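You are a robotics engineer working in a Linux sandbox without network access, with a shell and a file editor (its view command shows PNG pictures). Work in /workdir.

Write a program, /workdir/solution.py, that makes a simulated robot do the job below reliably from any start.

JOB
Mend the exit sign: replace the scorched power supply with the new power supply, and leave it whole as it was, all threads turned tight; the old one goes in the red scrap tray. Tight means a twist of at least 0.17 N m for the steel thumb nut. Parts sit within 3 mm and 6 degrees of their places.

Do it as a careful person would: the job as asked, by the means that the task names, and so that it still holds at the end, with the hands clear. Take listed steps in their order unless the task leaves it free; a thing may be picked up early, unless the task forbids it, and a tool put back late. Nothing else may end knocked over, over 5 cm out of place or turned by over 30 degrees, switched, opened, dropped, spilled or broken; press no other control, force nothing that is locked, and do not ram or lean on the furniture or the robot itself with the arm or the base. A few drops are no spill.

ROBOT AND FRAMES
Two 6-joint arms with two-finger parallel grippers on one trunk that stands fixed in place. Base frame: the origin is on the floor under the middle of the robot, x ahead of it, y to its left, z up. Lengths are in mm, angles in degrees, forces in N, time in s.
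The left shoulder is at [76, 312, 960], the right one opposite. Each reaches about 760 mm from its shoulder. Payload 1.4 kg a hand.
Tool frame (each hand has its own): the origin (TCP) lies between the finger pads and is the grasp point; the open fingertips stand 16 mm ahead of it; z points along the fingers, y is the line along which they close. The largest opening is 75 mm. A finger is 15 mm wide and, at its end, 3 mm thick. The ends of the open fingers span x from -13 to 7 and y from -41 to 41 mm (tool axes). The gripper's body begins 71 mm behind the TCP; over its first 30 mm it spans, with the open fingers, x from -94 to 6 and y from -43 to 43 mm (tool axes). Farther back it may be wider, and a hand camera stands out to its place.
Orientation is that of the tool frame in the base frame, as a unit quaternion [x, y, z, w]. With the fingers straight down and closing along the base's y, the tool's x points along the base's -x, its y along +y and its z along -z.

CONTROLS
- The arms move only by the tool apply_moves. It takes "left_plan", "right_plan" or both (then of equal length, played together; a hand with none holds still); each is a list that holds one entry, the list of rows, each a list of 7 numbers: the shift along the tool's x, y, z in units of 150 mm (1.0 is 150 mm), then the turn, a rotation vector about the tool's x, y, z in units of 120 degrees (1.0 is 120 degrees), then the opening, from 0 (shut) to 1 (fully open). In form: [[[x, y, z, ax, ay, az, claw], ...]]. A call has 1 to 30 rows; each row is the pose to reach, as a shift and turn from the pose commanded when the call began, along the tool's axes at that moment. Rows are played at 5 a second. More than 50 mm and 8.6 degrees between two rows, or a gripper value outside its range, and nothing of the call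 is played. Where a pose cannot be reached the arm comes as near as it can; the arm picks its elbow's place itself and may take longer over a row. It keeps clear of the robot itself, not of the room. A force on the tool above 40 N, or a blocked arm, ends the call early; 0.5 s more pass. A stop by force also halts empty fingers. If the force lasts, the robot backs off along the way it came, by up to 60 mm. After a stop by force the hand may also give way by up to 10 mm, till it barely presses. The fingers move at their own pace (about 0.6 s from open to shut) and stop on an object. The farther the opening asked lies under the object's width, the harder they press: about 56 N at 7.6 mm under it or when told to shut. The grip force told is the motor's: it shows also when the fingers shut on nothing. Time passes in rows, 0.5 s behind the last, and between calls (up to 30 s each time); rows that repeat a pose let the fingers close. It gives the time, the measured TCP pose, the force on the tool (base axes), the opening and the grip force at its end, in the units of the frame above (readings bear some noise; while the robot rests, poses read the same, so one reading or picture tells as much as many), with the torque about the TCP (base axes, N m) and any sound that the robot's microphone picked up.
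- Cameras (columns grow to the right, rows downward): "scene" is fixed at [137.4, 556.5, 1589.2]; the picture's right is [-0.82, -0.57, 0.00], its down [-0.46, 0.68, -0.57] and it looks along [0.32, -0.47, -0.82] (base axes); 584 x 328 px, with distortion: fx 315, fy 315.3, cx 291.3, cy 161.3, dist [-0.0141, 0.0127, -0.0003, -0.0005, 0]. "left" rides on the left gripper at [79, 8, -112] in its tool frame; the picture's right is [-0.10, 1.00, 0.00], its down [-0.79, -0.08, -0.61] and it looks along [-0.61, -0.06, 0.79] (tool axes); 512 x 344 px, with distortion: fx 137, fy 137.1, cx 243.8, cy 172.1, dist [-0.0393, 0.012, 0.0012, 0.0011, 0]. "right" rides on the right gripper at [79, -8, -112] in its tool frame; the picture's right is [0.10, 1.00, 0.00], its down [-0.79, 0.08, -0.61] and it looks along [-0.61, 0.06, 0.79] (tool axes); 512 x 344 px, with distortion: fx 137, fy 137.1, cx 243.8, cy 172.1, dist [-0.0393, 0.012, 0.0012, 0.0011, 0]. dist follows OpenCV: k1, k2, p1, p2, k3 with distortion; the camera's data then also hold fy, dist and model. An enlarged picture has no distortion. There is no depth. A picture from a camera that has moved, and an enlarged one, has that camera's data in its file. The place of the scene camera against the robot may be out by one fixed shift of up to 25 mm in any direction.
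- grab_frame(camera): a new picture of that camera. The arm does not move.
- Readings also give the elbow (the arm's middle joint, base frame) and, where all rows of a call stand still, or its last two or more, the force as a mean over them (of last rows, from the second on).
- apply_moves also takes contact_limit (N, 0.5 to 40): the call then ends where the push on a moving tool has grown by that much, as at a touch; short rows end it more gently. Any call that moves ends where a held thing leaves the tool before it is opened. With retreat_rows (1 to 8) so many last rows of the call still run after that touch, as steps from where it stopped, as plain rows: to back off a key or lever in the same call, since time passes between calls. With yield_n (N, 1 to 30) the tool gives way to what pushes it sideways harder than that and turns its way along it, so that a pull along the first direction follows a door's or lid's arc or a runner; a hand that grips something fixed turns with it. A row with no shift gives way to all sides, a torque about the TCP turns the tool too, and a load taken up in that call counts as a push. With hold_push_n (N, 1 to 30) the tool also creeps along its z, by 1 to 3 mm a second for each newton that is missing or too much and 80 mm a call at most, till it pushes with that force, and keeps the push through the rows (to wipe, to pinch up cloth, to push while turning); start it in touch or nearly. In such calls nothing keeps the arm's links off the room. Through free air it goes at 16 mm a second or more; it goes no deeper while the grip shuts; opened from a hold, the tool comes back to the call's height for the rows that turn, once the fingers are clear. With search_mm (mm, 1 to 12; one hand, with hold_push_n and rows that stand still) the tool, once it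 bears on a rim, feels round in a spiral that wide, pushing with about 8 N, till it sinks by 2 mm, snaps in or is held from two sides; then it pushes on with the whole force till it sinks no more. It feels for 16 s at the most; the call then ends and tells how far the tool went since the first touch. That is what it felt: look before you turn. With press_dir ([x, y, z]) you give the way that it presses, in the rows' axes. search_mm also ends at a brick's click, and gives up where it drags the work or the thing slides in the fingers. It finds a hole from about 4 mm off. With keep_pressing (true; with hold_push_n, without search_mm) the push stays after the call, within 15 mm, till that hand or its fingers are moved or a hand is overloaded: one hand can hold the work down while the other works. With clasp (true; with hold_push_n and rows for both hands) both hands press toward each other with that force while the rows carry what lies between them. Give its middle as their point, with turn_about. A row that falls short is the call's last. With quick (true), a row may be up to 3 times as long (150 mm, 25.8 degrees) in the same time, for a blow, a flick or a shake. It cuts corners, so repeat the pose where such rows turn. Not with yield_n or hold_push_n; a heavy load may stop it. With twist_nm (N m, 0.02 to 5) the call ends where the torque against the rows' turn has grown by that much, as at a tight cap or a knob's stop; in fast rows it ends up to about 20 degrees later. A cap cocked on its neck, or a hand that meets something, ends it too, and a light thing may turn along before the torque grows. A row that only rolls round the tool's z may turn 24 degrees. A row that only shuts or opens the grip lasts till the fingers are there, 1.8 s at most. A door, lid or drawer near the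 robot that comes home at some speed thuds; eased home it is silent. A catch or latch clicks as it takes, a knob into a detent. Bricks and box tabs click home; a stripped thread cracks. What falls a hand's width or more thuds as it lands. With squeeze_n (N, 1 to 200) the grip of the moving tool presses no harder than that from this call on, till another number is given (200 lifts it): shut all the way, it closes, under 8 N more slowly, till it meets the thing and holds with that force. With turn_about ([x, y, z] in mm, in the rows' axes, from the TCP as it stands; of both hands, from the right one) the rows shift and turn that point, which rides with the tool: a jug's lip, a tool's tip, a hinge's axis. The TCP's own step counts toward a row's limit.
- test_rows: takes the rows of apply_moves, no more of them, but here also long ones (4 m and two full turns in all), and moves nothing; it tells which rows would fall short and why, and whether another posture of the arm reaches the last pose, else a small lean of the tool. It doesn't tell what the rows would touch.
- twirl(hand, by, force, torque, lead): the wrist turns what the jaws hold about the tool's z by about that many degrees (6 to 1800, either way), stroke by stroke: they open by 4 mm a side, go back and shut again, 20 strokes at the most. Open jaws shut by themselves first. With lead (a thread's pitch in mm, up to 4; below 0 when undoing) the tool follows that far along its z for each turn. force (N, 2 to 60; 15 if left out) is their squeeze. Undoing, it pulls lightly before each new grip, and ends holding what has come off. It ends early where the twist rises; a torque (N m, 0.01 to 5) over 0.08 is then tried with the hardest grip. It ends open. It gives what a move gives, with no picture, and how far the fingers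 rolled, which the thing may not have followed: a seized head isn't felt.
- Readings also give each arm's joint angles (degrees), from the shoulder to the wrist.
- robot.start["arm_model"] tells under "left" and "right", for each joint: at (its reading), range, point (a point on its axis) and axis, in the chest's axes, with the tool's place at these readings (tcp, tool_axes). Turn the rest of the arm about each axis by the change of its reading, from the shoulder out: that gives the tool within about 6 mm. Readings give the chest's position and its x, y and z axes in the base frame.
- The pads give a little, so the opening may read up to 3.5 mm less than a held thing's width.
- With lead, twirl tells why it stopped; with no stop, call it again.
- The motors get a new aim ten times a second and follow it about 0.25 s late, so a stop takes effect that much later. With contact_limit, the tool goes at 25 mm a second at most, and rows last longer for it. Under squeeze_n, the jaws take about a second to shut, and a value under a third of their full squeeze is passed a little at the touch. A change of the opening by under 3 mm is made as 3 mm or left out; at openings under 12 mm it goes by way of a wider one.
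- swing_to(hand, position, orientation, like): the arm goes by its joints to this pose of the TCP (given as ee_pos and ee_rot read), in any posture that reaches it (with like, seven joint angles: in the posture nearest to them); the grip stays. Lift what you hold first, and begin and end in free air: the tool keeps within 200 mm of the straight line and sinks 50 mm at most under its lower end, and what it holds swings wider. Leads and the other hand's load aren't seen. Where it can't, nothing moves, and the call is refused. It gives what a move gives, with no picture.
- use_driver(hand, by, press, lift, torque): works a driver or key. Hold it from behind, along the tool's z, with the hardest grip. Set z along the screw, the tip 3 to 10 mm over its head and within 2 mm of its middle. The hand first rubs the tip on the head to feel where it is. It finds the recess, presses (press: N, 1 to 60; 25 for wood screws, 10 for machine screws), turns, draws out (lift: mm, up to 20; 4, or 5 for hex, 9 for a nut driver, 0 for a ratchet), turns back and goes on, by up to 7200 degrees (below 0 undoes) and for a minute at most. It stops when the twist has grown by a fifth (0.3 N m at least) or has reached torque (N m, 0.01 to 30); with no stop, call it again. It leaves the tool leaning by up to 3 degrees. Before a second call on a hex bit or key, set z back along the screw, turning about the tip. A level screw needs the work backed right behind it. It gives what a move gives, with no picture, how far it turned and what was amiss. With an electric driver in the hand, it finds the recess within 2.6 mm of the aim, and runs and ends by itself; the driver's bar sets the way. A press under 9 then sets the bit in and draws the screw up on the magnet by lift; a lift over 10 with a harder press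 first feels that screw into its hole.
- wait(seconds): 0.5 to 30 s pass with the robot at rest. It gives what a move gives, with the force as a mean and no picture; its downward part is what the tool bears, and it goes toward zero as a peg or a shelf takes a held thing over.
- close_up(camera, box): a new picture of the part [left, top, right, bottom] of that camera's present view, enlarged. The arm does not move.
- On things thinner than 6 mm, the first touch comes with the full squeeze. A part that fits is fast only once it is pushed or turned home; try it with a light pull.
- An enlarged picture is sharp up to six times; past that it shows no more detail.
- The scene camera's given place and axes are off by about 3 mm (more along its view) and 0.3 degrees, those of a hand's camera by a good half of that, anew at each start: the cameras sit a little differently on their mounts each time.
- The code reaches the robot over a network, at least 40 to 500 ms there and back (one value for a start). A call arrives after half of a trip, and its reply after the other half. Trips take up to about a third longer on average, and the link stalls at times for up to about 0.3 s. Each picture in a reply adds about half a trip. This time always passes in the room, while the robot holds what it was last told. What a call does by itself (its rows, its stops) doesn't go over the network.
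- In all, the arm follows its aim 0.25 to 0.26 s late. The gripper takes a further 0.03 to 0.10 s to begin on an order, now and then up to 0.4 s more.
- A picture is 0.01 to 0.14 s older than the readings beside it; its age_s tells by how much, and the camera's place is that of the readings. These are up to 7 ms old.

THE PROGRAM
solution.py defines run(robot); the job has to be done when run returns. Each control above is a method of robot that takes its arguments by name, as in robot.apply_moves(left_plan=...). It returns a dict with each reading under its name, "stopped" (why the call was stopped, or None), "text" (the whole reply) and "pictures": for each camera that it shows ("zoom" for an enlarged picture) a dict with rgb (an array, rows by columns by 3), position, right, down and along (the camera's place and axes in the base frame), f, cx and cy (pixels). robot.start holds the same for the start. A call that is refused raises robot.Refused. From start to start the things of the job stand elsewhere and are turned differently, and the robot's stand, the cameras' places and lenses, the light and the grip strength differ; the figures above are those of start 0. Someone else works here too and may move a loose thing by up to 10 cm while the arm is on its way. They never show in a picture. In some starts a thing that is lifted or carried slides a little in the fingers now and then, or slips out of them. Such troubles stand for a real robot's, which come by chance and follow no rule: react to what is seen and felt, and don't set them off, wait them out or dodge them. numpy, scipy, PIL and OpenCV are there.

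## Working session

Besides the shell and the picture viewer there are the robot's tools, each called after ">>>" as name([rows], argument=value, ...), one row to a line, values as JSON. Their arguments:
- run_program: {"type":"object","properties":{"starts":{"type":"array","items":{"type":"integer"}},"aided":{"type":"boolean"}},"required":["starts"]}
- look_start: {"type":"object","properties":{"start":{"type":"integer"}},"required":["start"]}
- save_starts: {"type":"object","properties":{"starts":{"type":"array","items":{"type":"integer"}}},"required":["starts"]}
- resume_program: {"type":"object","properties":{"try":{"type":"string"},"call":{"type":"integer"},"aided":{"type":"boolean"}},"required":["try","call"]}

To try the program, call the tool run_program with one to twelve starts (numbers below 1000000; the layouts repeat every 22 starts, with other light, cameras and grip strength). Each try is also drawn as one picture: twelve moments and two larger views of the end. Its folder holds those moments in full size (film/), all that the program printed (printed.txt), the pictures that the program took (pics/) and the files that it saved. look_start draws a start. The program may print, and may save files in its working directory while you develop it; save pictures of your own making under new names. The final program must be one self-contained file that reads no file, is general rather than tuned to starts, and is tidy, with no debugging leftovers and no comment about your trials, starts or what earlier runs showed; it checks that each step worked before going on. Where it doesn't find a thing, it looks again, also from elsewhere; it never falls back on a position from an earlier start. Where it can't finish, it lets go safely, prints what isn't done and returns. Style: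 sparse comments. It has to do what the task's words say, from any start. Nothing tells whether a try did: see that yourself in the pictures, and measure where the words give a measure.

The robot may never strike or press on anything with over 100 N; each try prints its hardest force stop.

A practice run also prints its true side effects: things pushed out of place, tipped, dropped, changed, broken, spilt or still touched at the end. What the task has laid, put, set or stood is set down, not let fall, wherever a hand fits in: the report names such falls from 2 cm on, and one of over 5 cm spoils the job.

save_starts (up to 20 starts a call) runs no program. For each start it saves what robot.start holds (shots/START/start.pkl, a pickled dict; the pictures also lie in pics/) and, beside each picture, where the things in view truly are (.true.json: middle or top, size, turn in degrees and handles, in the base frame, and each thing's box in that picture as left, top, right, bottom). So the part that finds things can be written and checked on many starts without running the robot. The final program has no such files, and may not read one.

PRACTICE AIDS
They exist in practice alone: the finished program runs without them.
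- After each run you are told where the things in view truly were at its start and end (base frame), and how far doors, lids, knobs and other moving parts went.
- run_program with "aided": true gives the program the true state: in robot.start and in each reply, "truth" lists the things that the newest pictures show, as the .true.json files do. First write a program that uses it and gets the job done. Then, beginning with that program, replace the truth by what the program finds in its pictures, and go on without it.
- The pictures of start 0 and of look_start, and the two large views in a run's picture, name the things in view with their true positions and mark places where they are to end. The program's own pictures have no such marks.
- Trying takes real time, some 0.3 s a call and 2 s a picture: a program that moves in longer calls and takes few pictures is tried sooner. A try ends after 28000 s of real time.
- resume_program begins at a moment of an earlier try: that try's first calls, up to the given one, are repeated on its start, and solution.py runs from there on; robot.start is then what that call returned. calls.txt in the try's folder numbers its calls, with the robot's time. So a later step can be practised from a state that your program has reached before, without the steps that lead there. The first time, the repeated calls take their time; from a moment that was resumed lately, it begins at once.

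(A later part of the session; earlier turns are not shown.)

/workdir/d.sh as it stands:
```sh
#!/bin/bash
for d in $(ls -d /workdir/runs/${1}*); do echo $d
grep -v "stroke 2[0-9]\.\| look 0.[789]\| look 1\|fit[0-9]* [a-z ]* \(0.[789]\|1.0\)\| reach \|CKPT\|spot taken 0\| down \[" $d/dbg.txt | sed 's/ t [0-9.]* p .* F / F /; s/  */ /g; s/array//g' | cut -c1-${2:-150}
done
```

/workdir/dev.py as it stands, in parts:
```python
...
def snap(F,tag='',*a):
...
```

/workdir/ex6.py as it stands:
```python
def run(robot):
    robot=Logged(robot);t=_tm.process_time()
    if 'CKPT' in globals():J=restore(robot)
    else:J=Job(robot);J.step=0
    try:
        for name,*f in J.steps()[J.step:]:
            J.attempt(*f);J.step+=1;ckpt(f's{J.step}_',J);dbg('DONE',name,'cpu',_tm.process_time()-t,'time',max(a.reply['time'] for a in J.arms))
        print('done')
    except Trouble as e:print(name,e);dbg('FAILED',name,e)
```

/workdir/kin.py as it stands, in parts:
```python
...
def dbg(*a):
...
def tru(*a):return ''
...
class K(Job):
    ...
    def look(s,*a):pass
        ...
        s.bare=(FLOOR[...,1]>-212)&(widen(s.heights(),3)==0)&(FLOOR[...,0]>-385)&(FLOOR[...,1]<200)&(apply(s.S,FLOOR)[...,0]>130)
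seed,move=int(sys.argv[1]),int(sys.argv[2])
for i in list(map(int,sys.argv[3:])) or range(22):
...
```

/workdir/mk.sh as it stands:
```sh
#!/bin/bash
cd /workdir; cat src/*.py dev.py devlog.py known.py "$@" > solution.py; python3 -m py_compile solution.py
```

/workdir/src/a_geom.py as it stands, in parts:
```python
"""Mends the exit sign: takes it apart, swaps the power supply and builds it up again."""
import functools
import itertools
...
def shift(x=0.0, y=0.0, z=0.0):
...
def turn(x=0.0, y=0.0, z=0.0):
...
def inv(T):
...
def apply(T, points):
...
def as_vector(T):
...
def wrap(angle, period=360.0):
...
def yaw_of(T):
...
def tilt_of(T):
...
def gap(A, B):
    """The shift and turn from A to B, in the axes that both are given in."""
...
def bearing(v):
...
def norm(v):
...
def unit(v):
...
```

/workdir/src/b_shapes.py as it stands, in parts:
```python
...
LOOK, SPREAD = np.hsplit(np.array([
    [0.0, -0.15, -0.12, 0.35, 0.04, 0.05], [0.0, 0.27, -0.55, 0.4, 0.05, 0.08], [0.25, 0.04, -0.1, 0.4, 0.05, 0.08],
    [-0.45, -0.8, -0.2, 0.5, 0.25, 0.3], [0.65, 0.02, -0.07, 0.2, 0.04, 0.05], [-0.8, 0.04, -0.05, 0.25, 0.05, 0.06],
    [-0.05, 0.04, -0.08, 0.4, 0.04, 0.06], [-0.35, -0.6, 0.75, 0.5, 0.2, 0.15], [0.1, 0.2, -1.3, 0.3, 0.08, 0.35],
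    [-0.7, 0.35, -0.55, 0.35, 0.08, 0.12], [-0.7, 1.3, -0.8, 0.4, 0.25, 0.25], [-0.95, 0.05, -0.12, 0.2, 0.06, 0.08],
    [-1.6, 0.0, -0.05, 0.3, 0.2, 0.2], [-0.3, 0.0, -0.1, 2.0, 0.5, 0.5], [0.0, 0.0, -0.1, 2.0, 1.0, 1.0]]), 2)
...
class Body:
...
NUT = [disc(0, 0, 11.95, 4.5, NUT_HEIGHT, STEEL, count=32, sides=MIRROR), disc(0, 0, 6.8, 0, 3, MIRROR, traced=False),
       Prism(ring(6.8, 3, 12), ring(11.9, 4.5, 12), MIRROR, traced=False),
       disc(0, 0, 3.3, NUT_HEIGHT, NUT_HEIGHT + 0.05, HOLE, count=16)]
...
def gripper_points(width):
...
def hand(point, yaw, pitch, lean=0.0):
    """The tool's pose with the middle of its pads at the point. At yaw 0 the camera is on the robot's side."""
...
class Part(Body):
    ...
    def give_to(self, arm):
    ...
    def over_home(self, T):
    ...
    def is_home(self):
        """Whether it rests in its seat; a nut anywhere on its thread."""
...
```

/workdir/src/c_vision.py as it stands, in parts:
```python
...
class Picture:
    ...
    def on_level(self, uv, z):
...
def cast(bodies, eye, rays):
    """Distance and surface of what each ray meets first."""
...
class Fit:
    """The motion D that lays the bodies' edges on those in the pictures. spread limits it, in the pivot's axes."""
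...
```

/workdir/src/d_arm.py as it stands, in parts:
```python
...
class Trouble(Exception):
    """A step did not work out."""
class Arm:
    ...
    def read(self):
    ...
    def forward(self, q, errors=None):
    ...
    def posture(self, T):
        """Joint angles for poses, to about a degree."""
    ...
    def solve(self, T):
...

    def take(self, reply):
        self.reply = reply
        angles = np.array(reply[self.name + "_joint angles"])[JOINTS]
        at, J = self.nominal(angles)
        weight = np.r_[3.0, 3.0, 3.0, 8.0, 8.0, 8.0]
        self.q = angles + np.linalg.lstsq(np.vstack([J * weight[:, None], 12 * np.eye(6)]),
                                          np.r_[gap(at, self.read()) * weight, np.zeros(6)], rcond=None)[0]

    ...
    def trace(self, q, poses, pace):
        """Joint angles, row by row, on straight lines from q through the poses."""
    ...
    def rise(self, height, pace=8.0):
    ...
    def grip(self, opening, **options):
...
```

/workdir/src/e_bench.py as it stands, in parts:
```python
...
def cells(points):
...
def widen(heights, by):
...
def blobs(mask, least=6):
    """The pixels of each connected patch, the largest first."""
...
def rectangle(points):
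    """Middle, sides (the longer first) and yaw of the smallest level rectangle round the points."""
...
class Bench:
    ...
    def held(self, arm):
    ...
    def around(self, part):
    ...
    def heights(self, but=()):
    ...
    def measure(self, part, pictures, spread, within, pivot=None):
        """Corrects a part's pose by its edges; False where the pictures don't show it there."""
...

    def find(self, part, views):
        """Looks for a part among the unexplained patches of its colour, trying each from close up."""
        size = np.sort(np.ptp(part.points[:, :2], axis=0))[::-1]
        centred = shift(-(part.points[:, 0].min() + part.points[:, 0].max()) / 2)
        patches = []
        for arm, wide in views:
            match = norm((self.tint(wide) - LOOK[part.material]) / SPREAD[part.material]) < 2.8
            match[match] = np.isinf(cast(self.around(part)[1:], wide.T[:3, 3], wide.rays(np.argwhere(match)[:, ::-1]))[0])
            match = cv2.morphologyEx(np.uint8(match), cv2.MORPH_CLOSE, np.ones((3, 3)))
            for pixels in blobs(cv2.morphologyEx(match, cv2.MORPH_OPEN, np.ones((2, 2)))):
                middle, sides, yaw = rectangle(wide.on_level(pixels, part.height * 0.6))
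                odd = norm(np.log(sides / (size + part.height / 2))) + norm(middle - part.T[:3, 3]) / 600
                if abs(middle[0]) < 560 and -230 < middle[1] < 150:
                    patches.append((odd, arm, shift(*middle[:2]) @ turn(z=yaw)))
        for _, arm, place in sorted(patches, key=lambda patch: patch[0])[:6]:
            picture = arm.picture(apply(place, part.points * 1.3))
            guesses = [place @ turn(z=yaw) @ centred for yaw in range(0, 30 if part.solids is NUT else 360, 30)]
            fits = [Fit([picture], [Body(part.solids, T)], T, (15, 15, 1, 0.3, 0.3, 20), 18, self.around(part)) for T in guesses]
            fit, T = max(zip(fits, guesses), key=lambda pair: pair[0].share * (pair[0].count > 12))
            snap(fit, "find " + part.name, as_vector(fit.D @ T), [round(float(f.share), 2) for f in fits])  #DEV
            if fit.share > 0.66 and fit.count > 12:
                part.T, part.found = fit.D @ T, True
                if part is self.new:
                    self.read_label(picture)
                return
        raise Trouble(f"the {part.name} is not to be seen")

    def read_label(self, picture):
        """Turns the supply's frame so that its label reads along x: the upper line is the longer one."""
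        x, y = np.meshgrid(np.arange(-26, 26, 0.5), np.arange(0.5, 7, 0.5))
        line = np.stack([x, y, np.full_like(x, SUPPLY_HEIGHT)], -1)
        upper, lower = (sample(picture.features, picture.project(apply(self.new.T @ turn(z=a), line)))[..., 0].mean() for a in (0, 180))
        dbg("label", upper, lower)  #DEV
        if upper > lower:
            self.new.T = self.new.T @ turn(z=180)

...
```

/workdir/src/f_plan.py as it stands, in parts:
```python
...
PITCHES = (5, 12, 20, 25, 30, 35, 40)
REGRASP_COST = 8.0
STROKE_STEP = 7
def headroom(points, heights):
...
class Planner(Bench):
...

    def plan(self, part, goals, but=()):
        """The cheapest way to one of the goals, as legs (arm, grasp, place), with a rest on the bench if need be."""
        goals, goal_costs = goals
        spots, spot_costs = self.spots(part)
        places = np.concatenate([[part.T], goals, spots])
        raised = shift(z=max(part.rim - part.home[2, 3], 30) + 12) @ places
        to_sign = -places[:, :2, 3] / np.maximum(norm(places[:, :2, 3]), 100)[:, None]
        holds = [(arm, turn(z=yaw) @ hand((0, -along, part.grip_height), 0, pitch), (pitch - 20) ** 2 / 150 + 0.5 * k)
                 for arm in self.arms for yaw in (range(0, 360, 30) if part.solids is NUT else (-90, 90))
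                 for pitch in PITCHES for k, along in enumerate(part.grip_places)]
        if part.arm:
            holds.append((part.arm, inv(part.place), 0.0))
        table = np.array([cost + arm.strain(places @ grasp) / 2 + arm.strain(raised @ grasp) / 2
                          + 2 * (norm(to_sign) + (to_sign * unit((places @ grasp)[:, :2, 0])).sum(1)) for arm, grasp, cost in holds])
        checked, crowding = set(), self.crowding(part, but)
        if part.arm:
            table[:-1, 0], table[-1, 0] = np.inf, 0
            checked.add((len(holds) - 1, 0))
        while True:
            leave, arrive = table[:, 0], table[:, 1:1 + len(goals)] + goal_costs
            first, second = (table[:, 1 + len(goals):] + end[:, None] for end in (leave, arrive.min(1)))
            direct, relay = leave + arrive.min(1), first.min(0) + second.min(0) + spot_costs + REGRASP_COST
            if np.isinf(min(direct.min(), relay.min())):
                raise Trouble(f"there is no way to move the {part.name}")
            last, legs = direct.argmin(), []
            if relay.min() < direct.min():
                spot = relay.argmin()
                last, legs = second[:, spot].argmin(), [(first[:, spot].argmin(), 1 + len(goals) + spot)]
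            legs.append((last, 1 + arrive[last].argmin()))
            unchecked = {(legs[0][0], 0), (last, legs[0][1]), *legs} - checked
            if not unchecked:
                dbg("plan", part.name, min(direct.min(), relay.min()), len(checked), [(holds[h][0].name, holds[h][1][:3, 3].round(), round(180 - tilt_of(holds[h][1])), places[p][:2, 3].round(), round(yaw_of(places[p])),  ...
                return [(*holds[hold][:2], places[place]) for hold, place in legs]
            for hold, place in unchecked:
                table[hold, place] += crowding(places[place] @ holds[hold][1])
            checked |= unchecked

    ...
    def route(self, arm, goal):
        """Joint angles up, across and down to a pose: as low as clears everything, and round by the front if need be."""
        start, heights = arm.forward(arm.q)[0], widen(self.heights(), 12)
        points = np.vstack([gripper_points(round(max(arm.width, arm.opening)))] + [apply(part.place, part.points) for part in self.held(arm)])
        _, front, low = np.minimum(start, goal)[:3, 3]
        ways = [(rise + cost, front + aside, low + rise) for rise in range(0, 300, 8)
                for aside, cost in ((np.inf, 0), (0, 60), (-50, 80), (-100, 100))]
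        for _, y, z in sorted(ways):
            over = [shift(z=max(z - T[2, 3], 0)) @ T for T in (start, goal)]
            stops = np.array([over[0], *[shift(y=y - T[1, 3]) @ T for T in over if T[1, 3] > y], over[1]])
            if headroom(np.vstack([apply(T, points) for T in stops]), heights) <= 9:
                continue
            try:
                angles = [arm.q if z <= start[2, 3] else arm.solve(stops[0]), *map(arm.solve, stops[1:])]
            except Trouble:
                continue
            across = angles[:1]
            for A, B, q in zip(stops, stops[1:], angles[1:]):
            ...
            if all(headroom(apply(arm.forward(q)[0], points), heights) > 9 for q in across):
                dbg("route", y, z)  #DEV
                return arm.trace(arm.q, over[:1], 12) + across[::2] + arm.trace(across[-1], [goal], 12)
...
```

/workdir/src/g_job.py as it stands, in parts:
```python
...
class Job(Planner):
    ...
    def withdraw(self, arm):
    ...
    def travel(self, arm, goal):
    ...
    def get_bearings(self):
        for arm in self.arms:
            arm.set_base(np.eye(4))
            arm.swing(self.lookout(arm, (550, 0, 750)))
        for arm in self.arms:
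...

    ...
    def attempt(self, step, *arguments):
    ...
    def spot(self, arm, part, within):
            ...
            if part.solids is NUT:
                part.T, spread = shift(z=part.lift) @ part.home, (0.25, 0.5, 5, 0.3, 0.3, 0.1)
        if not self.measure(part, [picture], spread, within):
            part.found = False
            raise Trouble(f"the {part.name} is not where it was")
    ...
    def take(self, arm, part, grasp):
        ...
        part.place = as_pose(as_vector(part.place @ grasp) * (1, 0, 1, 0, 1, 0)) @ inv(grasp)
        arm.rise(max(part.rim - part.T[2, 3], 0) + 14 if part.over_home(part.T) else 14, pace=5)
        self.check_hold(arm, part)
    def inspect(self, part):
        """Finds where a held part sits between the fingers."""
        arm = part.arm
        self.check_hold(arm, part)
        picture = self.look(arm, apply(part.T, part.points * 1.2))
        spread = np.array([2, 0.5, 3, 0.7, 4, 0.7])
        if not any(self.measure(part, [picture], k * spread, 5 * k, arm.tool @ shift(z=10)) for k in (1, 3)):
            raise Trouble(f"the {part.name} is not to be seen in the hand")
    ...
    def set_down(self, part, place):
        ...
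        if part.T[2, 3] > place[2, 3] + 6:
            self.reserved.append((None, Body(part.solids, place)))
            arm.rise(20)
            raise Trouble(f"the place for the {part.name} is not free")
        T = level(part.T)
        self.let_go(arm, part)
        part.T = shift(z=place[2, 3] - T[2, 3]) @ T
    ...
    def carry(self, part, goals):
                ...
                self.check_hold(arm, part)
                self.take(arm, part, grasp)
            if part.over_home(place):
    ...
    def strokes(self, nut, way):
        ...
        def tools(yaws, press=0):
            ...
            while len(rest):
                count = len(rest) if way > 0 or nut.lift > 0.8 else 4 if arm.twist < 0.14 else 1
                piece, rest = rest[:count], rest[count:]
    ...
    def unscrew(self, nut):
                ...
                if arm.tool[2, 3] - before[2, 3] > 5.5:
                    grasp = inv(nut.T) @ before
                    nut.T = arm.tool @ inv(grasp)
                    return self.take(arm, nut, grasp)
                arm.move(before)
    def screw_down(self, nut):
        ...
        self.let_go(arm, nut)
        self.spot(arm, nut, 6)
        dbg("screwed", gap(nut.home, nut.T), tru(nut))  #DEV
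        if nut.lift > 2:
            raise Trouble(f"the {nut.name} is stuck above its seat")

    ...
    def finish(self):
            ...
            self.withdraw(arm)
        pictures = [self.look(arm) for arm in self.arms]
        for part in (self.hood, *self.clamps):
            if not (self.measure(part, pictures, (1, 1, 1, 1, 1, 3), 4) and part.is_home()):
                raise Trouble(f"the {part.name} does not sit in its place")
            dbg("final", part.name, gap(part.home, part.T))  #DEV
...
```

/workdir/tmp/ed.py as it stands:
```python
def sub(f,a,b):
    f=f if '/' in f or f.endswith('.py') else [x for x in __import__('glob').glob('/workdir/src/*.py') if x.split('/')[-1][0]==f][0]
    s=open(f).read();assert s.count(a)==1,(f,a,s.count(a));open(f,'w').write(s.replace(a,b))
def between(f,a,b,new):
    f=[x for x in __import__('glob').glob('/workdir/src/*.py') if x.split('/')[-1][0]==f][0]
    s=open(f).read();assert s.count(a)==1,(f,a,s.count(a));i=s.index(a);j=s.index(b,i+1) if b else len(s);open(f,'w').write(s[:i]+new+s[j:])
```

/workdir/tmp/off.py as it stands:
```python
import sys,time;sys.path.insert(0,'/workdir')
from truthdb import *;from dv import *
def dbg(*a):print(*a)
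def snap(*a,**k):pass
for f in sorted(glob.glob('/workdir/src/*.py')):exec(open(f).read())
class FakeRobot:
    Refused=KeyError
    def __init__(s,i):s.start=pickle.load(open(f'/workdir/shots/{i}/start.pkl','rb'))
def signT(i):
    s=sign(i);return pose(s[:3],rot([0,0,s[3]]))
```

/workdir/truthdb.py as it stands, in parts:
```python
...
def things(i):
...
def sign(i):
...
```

```bash
cd /workdir && cat > tmp/e.py <<'E'
exec(open('/workdir/tmp/ed.py').read())
between('e','    def find(self, part, views):','    def read_label','''    def patches(self, part, picture):
        """Unexplained patches of a part's colour: how unlike the part each is, and its pose on what lies under it."""
        size, eye = np.sort(np.ptp(part.points[:, :2], axis=0))[::-1], picture.T[:3, 3]
        rays = picture.rays(np.indices(picture.size).T)
        depth, surface = (a.reshape(rays.shape[:2]) for a in cast(self.around(part), eye, rays.reshape(-1, 3)))
        tint = self.tint(picture)
        own, known = (norm((tint - LOOK[material]) / SPREAD[material]) for material in (part.material, surface // 2))
        alike = norm((LOOK - LOOK[part.material]) / (SPREAD + SPREAD[part.material])) < 0.9
        match = (own < np.minimum(known, 2.8)) & (cv2.dilate(np.uint8(alike[surface // 2]), np.ones((3, 3))) == 0)
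        match = cv2.morphologyEx(np.uint8(match), cv2.MORPH_CLOSE, np.ones((3, 3)))
        for pixels in blobs(cv2.morphologyEx(match, cv2.MORPH_OPEN, np.ones((2, 2)))):
            under = np.median((eye[2] + depth * rays[..., 2])[pixels[:, 1], pixels[:, 0]])
            middle, sides, yaw = rectangle(picture.on_level(pixels, under + part.height * 0.6))
            if abs(middle[0]) < 560:
                odd = norm(np.log(sides / (size + part.height / 2))) + norm(middle - part.T[:3, 3]) / 600
                yield odd, shift(*middle[:2], under) @ turn(z=yaw)

    def find(self, part, views):
        """Looks for a part from close up: at the likeliest patches, then where it was last."""
        centred = shift(-(part.points[:, 0].min() + part.points[:, 0].max()) / 2)
        patches = sorted(((*patch, arm) for arm, wide in views for patch in self.patches(part, wide)), key=lambda patch: patch[0])
        yaws = range(0, 30 if part.solids is NUT else 360, 30)
        leads = [(arm, [place @ turn(z=yaw) @ centred for yaw in yaws], (15, 15, 1, 0.3, 0.3, 20)) for _, place, arm in patches[:6]]
        leads[2:2] = [(arm, [part.home if part.over_home(part.T) else part.T], (1, 1, 4, 1, 1, 3)) for arm, _ in views]
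        for arm, guesses, spread in leads:
            picture = arm.picture(np.vstack([apply(T, part.points * 1.15) for T in guesses[:1]]))
            fits = [Fit([picture], [Body(part.solids, T)], T, spread, spread[0] + 4, self.around(part)) for T in guesses]
            fit, T = max(zip(fits, guesses), key=lambda pair: pair[0].share * (pair[0].count > 12))
            snap(fit, "find " + part.name, as_vector(fit.D @ T), [round(float(f.share), 2) for f in fits])  #DEV
            if fit.share > 0.66 and fit.count > 12:
                part.T, part.found = fit.D @ T, True
                if part is self.new:
                    self.read_label(picture)
                return
        raise Trouble(f"the {part.name} is not to be seen")

''')
sub('e','arm.picture(np.vstack([apply(T, part.points * 1.15) for T in guesses[:1]]))','arm.picture(apply(guesses[0], part.points * 1.3))')
sub('g','(0.25, 0.5, 5, 0.3, 0.3, 0.1)','(0.5, 0.6, 5, 0.3, 0.3, 0.1)')
sub('g','''        if not self.measure(part, [picture], spread, within):
''','''        if not (self.measure(part, [picture], spread, within)
                or self.measure(part, [arm.picture(apply(part.T, part.points * 1.3))], np.maximum(spread, 1), within)):
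''')
sub('g','nut.lift > 0.8 else','nut.lift > 1.6 else')
sub('g','''        self.spot(arm, nut, 6)
        dbg("screwed", gap(nut.home, nut.T), tru(nut))  #DEV
        if nut.lift > 2:
''','''        if nut.lift > 1:
            self.spot(arm, nut, 6)
        dbg("screwed", gap(nut.home, nut.T), tru(nut))  #DEV
        if nut.lift > 2:
''')
sub('g','''        for part in (self.hood, *self.clamps):
            if not (self.measure(part, pictures, (1, 1, 1, 1, 1, 3), 4) and part.is_home()):
''','''        for part in (self.hood, *self.clamps, *self.nuts):
            pictures = [arm.picture(apply(part.T, part.points * 1.3)) for arm in self.arms]
            if not (self.measure(part, pictures, (1, 1, 1, 1, 1, 3), 4) and part.is_home()):
''')
sub('g','''        pictures = [self.look(arm) for arm in self.arms]
''','''        for arm in self.arms:
            self.look(arm)
''')
sub('f','''    def plan(self, part, goals, but=()):
        """The cheapest way to one of the goals, as legs (arm, grasp, place), with a rest on the bench if need be."""
        goals, goal_costs = goals
        spots, spot_costs = self.spots(part)
''','''    def plan(self, part, goals, but=()):
        """The cheapest way to one of the goals, as legs (arm, grasp, place), with a rest on the bench if need be."""
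        cost, legs = self.cheapest(part, *goals, np.zeros((0, 4, 4)), np.zeros(0), but)
        if cost > REGRASP_COST + 2:
            cost, legs = self.cheapest(part, *goals, *self.spots(part), but)
        if not legs:
            raise Trouble(f"there is no way to move the {part.name}")
        dbg("plan", part.name, cost, 0, [(a.name, g[:3, 3].round(), round(180 - tilt_of(g)), p[:2, 3].round(), round(yaw_of(p)), round(bearing(-(p @ g)[:, 1]))) for a, g, p in legs])  #DEV
        return legs

    def cheapest(self, part, goals, goal_costs, spots, spot_costs, but):
''')
between('f','            first, second = (table','            for hold, place in unchecked','''            finish = arrive.min(1, initial=np.inf)
            first, second = (table[:, 1 + len(goals):] + end[:, None] for end in (leave, finish))
            direct, relay = leave + finish, first.min(0) + second.min(0) + spot_costs + REGRASP_COST
            cost, last, legs = relay.min(initial=direct.min()), direct.argmin(), []
            if np.isinf(cost):
                return cost, legs
            if cost < direct.min():
                spot = relay.argmin()
                last, legs = second[:, spot].argmin(), [(first[:, spot].argmin(), 1 + len(goals) + spot)]
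            legs.append((last, 1 + arrive[last].argmin()))
            unchecked = {(legs[0][0], 0), (last, legs[0][1]), *legs} - checked
            if not unchecked:
                return cost, [(*holds[hold][:2], places[place]) for hold, place in legs]
''')
open('/workdir/src/g_job.py','a').write('''
    def give_up(self):
        """Sets down what the hands hold, opens them and takes them out of the way."""
        for arm in self.arms:
            for part in self.held(arm):
                with contextlib.suppress(Trouble):
                    self.carry(part, self.spots)
                with contextlib.suppress(Trouble):
                    if part.arm:
                        arm.rise(-headroom(apply(part.T, part.points), self.heights()), pace=4)
                part.give_to(None)
            with contextlib.suppress(Trouble):
                arm.grip(min(arm.width + 15, 75))
                self.withdraw(arm)


def run(robot):
    job = Job(robot)
    steps = job.steps()
    for done, (_, *step) in enumerate(steps):
        try:
            job.attempt(*step)
        except Trouble as trouble:
            job.give_up()
            print(f"Stopped: {trouble}. Not done: " + "; ".join(name for name, *_ in steps[done:]) + ".")
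            return
    print("The exit sign is mended.")
''')
sub('a','import functools','import contextlib\nimport functools')
E
python3 tmp/e.py; sed -i 's/        s.cur=p$/        if p is not s.tray:s.cur=p/' kin.py; sleep 200; cat tmp/k1.txt tmp/k2.txt | sed "s/'the scorched supply is not between the fingers'//" | cut -c1-200 | grep -v "^\([0-5]\|1[1-7]\) "
```

```text
6 ok cpu 92 rows 1905 trunk 87 cost 7 legs 15 zmax 290 []
7 ok cpu 85 rows 2217 trunk 91 cost 15 legs 19 zmax 293 []
8 ok cpu 84 rows 2069 trunk 101 cost 13 legs 17 zmax 290 []
18 FAILED find the sign, the new supply and the tray cpu 38 rows 149 trunk 84 cost  legs 0 zmax 299 ['there is no way to move the new supply']
19 ok cpu 83 rows 1966 trunk 87 cost 11 legs 17 zmax 280 []
20 FAILED take off the hood cpu 72 rows 686 trunk 84 cost 8 legs 13 zmax 282 ["the left hand's way is blocked"]
```

```bash
cd /workdir && kill -- -$(cat /tmp/bash_jobs.1000/f5cbd16749bd/pid); (V=plan,route,TROUBLE python3 kin.py 0 0 20 2>&1 | sed 's/array//g; s/  */ /g' | cut -c1-170 | tail -22) ; python3 - <<'E'
exec(open('/workdir/tmp/off.py').read())
for i in range(24):
    S=signT(i)
    for t in things(i):
        if t['name']=='new power supply':
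            c=np.array(t['centre']);d=[c[:2]-(60,300),c[:2]-(60,-300)]
            print(i,apply(inv(S),c)[:2].round(),round(wrap(t['yaw']-yaw_of(S))),[(round(norm(x)),round(wrap(t['yaw']-bearing(x),180))) for x in d])
E
```

```text
 route inf 113.98842094998432
 plan right end clamp 2.0182225636431945 0 [('right', ([-3., -0., 39.]), 20, ([ 120., -114.]), 150, 60)]
 route inf 59.04927836931017
 route inf 125.39681275525103
 plan left end clamp 7.593533121890104 0 [('left', ([-4., -0., 39.]), 25, ([ -24., -114.]), 75, -15)]
 route inf 68.84964978957248
 route inf 117.0630778703665
 route inf 117.06279574349475
 plan hood 7.486327143820732 0 [('left', ([-15., -0., 33.]), 30, ([-264., 6.]), 60, -30)]
 route inf 84.84967022124522
 TROUBLE the left hand's way is blocked
 plan hood 5.462896069145704 0 [('left', ([-15., -0., 33.]), 30, ([-264., 6.]), 60, -30)]
 TROUBLE the left hand's way is blocked
 plan hood 5.462896069145704 0 [('left', ([-15., -0., 33.]), 30, ([-264., 6.]), 60, -30)]
 TROUBLE the left hand's way is blocked
 plan hood 5.462896069145704 0 [('left', ([-15., -0., 33.]), 30, ([-264., 6.]), 60, -30)]
 TROUBLE the left hand's way is blocked
 plan hood 5.462896069145704 0 [('left', ([-15., -0., 33.]), 30, ([-264., 6.]), 60, -30)]
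 TROUBLE the left hand's way is blocked
 plan hood 5.462896069145704 0 [('left', ([-15., -0., 33.]), 30, ([-264., 6.]), 60, -30)]
 TROUBLE the left hand's way is blocked
20 FAILED take off the hood cpu 33 rows 686 trunk 84 cost 8 legs 13 zmax 282 ["the left hand's way is blocked"]
0 [-303.  -22.] -37 [(426, 41), (815, -5)]
1 [-329. -102.] -65 [(318, 21), (731, -33)]
2 [-314.   12.] 60 [(485, -43), (847, -87)]
3 [-301.   15.] 160 [(419, 62), (815, 17)]
4 [-302. -116.] 116 [(347, 26), (678, -36)]
5 [-275.   53.] -174 [(516, -77), (730, 48)]
6 [-335. -114.] 81 [(392, -25), (778, -74)]
7 [ -93. -150.] -56 [(311, 61), (561, -20)]
8 [-231.   -9.] -93 [(415, 5), (692, -54)]
9 [-307.   76.] 31 [(498, -55), (755, 72)]
10 [-277.  -68.] 6 [(338, 86), (771, 38)]
11 [-217. -110.] 49 [(304, -20), (592, 84)]
12 [-47. -88.] 11 [(365, -45), (526, 52)]
13 [ -45. -154.] -60 [(547, 40), (385, -38)]
14 [-208.  -86.] 126 [(354, 41), (690, -19)]
15 [ -15. -157.] 61 [(366, 12), (486, -76)]
16 [-321.   36.] 90 [(450, -6), (820, -51)]
17 [-165. -127.] 122 [(567, 29), (495, -40)]
18 [-235.   90.] -14 [(549, 75), (836, 29)]
19 [ -2. -82.] 8 [(441, -46), (540, 59)]
20 [-121. -118.] 68 [(389, -10), (601, -81)]
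21 [-196. -142.] -63 [(328, 33), (622, -38)]
22 [-304.  -22.] -37 [(426, 41), (815, -5)]
23 [-329. -102.] -65 [(318, 21), (731, -33)]
```

```bash
cd /workdir && cat > tmp/e.py <<'E'
exec(open('/workdir/tmp/ed.py').read())
sub('f','''start, heights = arm.forward(arm.q)[0], widen(self.heights(), 12)''','''start, maps = arm.forward(arm.q)[0], [widen(self.heights(), margin) for margin in (12, 3)]''')
sub('f','''        ways = [(rise + cost, front + aside, low + rise) for rise in range(0, 300, 8)
''','''        ways = [(rise + cost + 200 * close, front + aside, low + rise, close) for rise in range(0, 300, 8) for close in (0, 1)
''')
sub('f','''        for _, y, z in sorted(ways):
            over =''','''        for _, y, z, close in sorted(ways):
            heights, over = maps[close],''')
sub('f','dbg("route", y, z)','dbg("route", y, z, close)')
between('f','    def cheapest(','        while True:','''    def cheapest(self, part, goals, goal_costs, spots, spot_costs, but):
        def effort(arm, tools):
            to_sign = -tools[:, :2, 3] / np.maximum(norm(tools[:, :2, 3]), 100)[:, None]
            strain = arm.strain(tools) + arm.strain(shift(z=max(part.rim - part.home[2, 3], 30) + 12) @ tools)
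            return strain / 2 + 2 * (norm(to_sign) + (to_sign * unit(tools[:, :2, 0])).sum(1))

        places = np.concatenate([[part.T], goals, spots])
        holds, table = [], []
        for arm, yaw, pitch, (k, along) in itertools.product(
                self.arms, range(0, 360, 30) if part.solids is NUT else (-90, 90), PITCHES, enumerate(part.grip_places)):
            # A far part is picked with the hand leaning sideways; it comes square as the fingers shut.
            grasps = np.array([turn(z=yaw) @ hand((0, -along, part.grip_height), 0, pitch, lean) for lean in LEANS])
            picks = effort(arm, part.T @ grasps) + np.abs(LEANS) * (3 if part.is_home() else 0.8)
            holds.append((arm, grasps[0], grasps[picks.argmin()]))
            table.append(np.r_[picks.min(), effort(arm, places[1:] @ grasps[0])] + (pitch - 20) ** 2 / 150 + k / 2)
        checked, crowding = set(), self.crowding(part, but)
        if part.arm:
            holds.append((part.arm, inv(part.place), inv(part.place)))
            table.append(effort(part.arm, places @ inv(part.place)))
        table = np.array(table)
        if part.arm:
            table[:-1, 0], table[-1, 0] = np.inf, 0
            checked.add((len(holds) - 1, 0))
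''')
between('f','                return cost, [(*holds[hold]','            checked |= unchecked','''                return cost, [(holds[hold][0], holds[hold][2 - k], places[place]) for k, (hold, place) in enumerate(legs)]
            for hold, place in unchecked:
                table[hold, place] += crowding(places[place] @ holds[hold][1 if place else 2])
''')
sub('f','REGRASP_COST = 8.0','LEANS = (0, -7, 7, -14, 14, -21, 21, -28, 28)\nREGRASP_COST = 8.0')
between('g','    def take(self','        arm.rise(max(','''    def take(self, arm, part):
        """Notes the part as held, squared up between the pads, and lifts it clear."""
        part.give_to(arm)
        held = part.place @ turn(z=(bearing(part.place[1]) - 90) * (part.solids is NUT))
        skew = np.cross(held[:3, 1], (0, np.sign(held[1, 1]), 0))
        part.place = shift(z=10) @ turn(*np.degrees(np.arcsin(norm(skew))) * unit(skew)) @ shift(z=-10) @ held
        part.place[1, 3] = 0
''')
sub('g','                self.take(arm, part, grasp)','                self.take(arm, part)')
sub('g','''                    grasp = inv(nut.T) @ before
                    nut.T = arm.tool @ inv(grasp)
                    return self.take(arm, nut, grasp)''','''                    nut.T = arm.tool @ inv(before) @ nut.T
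                    return self.take(arm, nut)''')
sub('g','''        spread = np.array([2, 0.5, 3, 0.7, 4, 0.7])
        if not any(self.measure(part, [picture], k * spread, 5 * k, arm.tool @ shift(z=10)) for k in (1, 3)):''',
'''        if not any(self.measure(part, [picture], spread, 2.5 * spread[0], arm.tool @ shift(z=10))
                   for spread in ((2, 0.5, 3, 0.7, 4, 0.7), (6, 1.5, 9, 10, 12, 3))):''')
sub('g','''        arm = part.arm
        self.travel(arm, shift(z=38)''','''        arm = part.arm
        # The place stays barred if setting down there fails.
        self.reserved.append((None, Body(part.solids, place)))
        self.travel(arm, shift(z=38)''')
sub('g','''            self.reserved.append((None, Body(part.solids, place)))
            arm.rise(20)
            raise Trouble(f"the place for the {part.name} is not free")
''','''            arm.rise(20)
            raise Trouble(f"the place for the {part.name} is not free")
        self.reserved.pop()
''')
E
python3 tmp/e.py; (V=plan,TROUBLE python3 kin.py 0 0 18 2>&1 | sed 's/array//g; s/  */ /g' | cut -c1-200 | grep "new\|^18\|TROU\|Err" > tmp/k1.txt &  python3 kin.py 0 0 20 2>&1 | tail -3; wait; cat tmp/k1.txt)
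```

```text
20 FAILED take off the hood cpu 44 rows 682 trunk 84 cost 8 legs 8 zmax 282 ["the left hand's way is blocked", 'there is no way to move the hood']
 plan new supply 17.21709502963997 0 [('left', ([-21., -1., 26.]), 9, ([0., 0.]), 0, -90)]
 plan new supply 17.21709502963997 0 [('left', ([-21., -1., 26.]), 9, ([0., 0.]), 0, -90)]
18 ok cpu 44 rows 2069 trunk 85 cost 17 legs 17 zmax 297 []
```

```bash
cd /workdir && cat > tmp/t2.py <<'E'
import sys;sys.argv=['',sys.argv[1],sys.argv[2],sys.argv[3]]
src=open('/workdir/kin.py').read().replace("seed,move=int","""_route=K.route
def route(s,arm,goal):
    try:return _route(s,arm,goal)
    except Trouble:
        im=np.stack([np.clip(s.heights()*3,0,255),s.bare*100,np.clip(s.clutter*2,0,255)],-1).astype(np.uint8)
        P=np.vstack([gripper_points(round(max(arm.width, arm.opening)))] + [apply(part.place, part.points) for part in s.held(arm)])
        for T,c in((arm.tool,(0,255,255)),(goal,(255,255,255))):
            im[cells(apply(T,P))]=c;print(T[:3,3],[(z,float(arm.strain(shift(z=z)@T)),round(headroom(apply(shift(z=z)@T,P),widen(s.heights(),3)))) for z in (0,20,40,60,80)],arm.posture(T))
        cv2.imwrite('tmp/m1.png',cv2.resize(np.ascontiguousarray(im.transpose(1,0,2)[::-1]),None,fx=2,fy=2));sys.exit()
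K.route=route
seed,move=int""")
exec(src)
E
python3 tmp/t2.py 0 0 20
```

```text
[-15.    -0.    80.16] [(0, 0.0, 3), (20, 1.2893361875706448, 23), (40, 9.149748969682628, 43), (60, inf, 63), (80, inf, 83)] [ 22.99  61.4   42.38  63.28  60.64 -71.07]
[-259.5    17.01   70.66] [(0, 0.0, 38), (20, 0.0, 58), (40, 0.0, 78), (60, 0.0, 98), (80, 0.0, 118)] [ -2.47  46.52  73.81  31.73  70.82 -34.86]
```

View /workdir/tmp/m1.png

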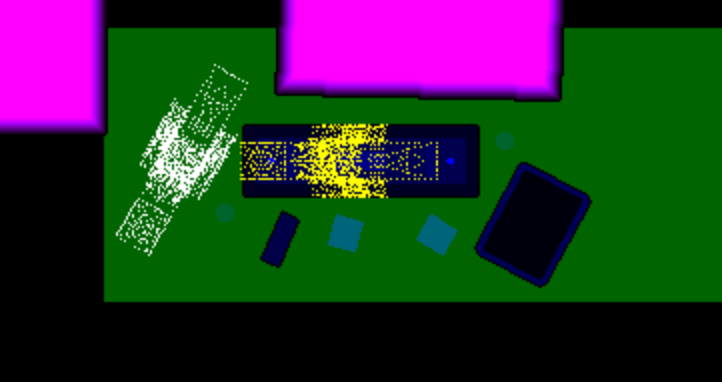

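```bash
cd /workdir && cat > tmp/e.py <<'E'
exec(open('/workdir/tmp/ed.py').read())
between('f','    def route(self, arm, goal):',None,'''    def route(self, arm, goal):
        """Joint angles up, across and down to a pose: as low as clears everything, and round by the front if need be."""
        ends, maps = [arm.forward(arm.q)[0], goal], [widen(self.heights(), margin) for margin in (12, 3)]
        points = np.vstack([gripper_points(round(max(arm.width, arm.opening)))] + [apply(part.place, part.points) for part in self.held(arm)])
        _, front, low = np.minimum(*ends)[:3, 3]
        # Each way: its cost, how far back and how high it runs, how far it rises over its ends, and if it passes close.
        ways = [(rise + cost + 200 * close, front + aside, low + rise, lift, close)
                for rise in range(0, 300, 8) for close in (0, 1) for cost, aside, lift in (
                    (0, np.inf, 300), (60, 0, 300), (80, -50, 300), (100, -100, 300), (110, -50, 24), (120, -100, 24))]
        for _, y, z, lift, close in sorted(ways):
            over = [shift(z=np.clip(z - T[2, 3], 0, lift)) @ T for T in ends]
            stops = [over[0], *[shift(0, y - T[1, 3], max(z - T[2, 3], 0)) @ T for T in ends if T[1, 3] > y], over[1]]
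            if any(headroom(apply(T, points), maps[close]) <= 9 for T in stops):
                continue
            with contextlib.suppress(Trouble):
                across = [arm.q if z <= ends[0][2, 3] else arm.solve(stops[0])]
                for A, B in zip(stops, stops[1:]):
                    count = 2 * int(norm(gap(A, B) * (1, 1, 1, 3, 3, 3)) / 22) + 3
                    across += list(np.linspace(across[-1], arm.solve(B), count)[1:])
                if all(headroom(apply(arm.forward(q)[0], points), maps[close]) > 9 for q in across):
                    dbg("route", y, z, lift, close)  #DEV
                    return arm.trace(arm.q, over[:1], 12) + across[::2] + arm.trace(across[-1], [goal], 12)
        raise Trouble(f"the {arm.name} hand's way is blocked")
''')
E
python3 tmp/e.py; (python3 kin.py 0 0 20 9 10 21 2>&1 | cut -c1-200 > tmp/k1.txt &  python3 kin.py 1 0 18 20 6 5  2>&1 | cut -c1-200; wait; cat tmp/k1.txt)
```

```text
18 ok cpu 46 rows 2066 trunk 87 cost 15 legs 17 zmax 299 []
20 ok cpu 27 rows 1943 trunk 84 cost 9 legs 15 zmax 282 []
6 ok cpu 26 rows 1957 trunk 87 cost 7 legs 15 zmax 290 []
5 ok cpu 35 rows 2155 trunk 93 cost 23 legs 17 zmax 269 []
20 ok cpu 28 rows 1974 trunk 84 cost 8 legs 15 zmax 282 []
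9 ok cpu 26 rows 1953 trunk 102 cost 3 legs 15 zmax 291 []
10 ok cpu 27 rows 1941 trunk 86 cost 6 legs 15 zmax 284 []
21 ok cpu 34 rows 2108 trunk 94 cost 13 legs 17 zmax 289 []
```

```bash
cd /workdir && sed -i 's/| down \\\[/| down \\[\\| route inf/' d.sh && ./mk.sh ex6.py
```

```text
(no output)
```

>>> run_program(starts=[18,17], aided=true)

```text
start 18: the program ran to its end; ended at 1330 s after 468 calls; force stops 0; side effects: none; picture: runs/029_start18/film.png
truly, at the start (base frame, mm): green sign hood middle [527.0, 93.0, 774.0], turned -88.0 degrees; black end clamp middle [522.0, 220.0, 777.0], turned -88.0 degrees; black end clamp middle [532.0, -35.0, 777.0], turned 92.0 degrees; new power supply middle [608.0, 331.0, 742.0], turned -102.0 degrees; steel thumb nut middle [522.0, 226.0, 805.0], turned -88.0 degrees; steel thumb nut middle [532.0, -41.0, 805.0], turned -88.0 degrees; scrap tray top [492.0, -184.0, 734.0], turned -78.0 degrees; blue plug lead middle [390.0, 520.0, 733.0]; red scrap tray middle [492.0, -184.0, 745.0], turned -78.0 degrees; red plug lead middle [386.0, 635.0, 733.0]; blue barrel plug middle [478.0, 490.0, 737.0], turned -88.0 degrees; blue barrel plug middle [475.0, 556.0, 737.0], turned -88.0 degrees; red barrel plug middle [474.0, 605.0, 737.0], turned -88.0 degrees; red barrel plug middle [471.0, 671.0, 737.0], turned -88.0 degrees; exit sign leaflet middle [671.0, 51.0, 879.0], turned -85.0 degrees
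truly, at the end (base frame, mm): green sign hood middle [527.0, 93.0, 774.0], turned -88.0 degrees; black end clamp middle [521.0, 221.0, 777.0], turned -88.0 degrees; black end clamp middle [531.0, -35.0, 777.0], turned 94.0 degrees; new power supply middle [527.0, 93.0, 763.0], turned -87.0 degrees; steel thumb nut middle [522.0, 226.0, 805.0], turned 125.0 degrees; steel thumb nut middle [532.0, -41.0, 805.0], turned -83.0 degrees; scorched power supply middle [492.0, -186.0, 746.0], turned 87.0 degrees; scrap tray top [492.0, -184.0, 734.0], turned -78.0 degrees; red scrap tray middle [492.0, -184.0, 745.0], turned -78.0 degrees; blue plug lead middle [390.0, 520.0, 733.0]; blue barrel plug middle [478.0, 490.0, 737.0], turned -88.0 degrees; blue barrel plug middle [475.0, 556.0, 737.0], turned -88.0 degrees
done

start 17: the program ran to its end; ended at 91 s after 86 calls; force stops 0; side effects: none; picture: runs/029_start17/film.png
truly, at the start (base frame, mm): green sign hood middle [474.0, -270.0, 787.0], turned -133.0 degrees; black end clamp middle [562.0, -177.0, 789.0], turned -133.0 degrees; black end clamp middle [386.0, -363.0, 789.0], turned 47.0 degrees; new power supply middle [495.0, -63.0, 755.0], turned -11.0 degrees; steel thumb nut middle [566.0, -172.0, 817.0], turned -133.0 degrees; steel thumb nut middle [382.0, -367.0, 817.0], turned -133.0 degrees; scrap tray top [234.0, -449.0, 747.0], turned -159.0 degrees; red scrap tray middle [234.0, -449.0, 758.0], turned -159.0 degrees; exit sign leaflet middle [606.0, -336.0, 892.0], turned -131.0 degrees
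truly, at the end (base frame, mm): green sign hood middle [474.0, -270.0, 787.0], turned -133.0 degrees; black end clamp middle [562.0, -177.0, 789.0], turned -133.0 degrees; black end clamp middle [386.0, -363.0, 789.0], turned 47.0 degrees; new power supply middle [495.0, -63.0, 755.0], turned -11.0 degrees; steel thumb nut middle [566.0, -172.0, 817.0], turned -133.0 degrees; steel thumb nut middle [382.0, -367.0, 817.0], turned -133.0 degrees; scrap tray top [234.0, -449.0, 747.0], turned -159.0 degrees; exit sign leaflet middle [606.0, -336.0, 892.0], turned -131.0 degrees; blue barrel plug middle [724.0, 44.0, 750.0], turned -133.0 degrees; blue plug lead middle [684.0, 127.0, 746.0]; red scrap tray middle [234.0, -449.0, 758.0], turned -159.0 degrees; red plug lead middle [763.0, 211.0, 746.0]
take off the left thumb nut the left thumb nut is not where it was
```

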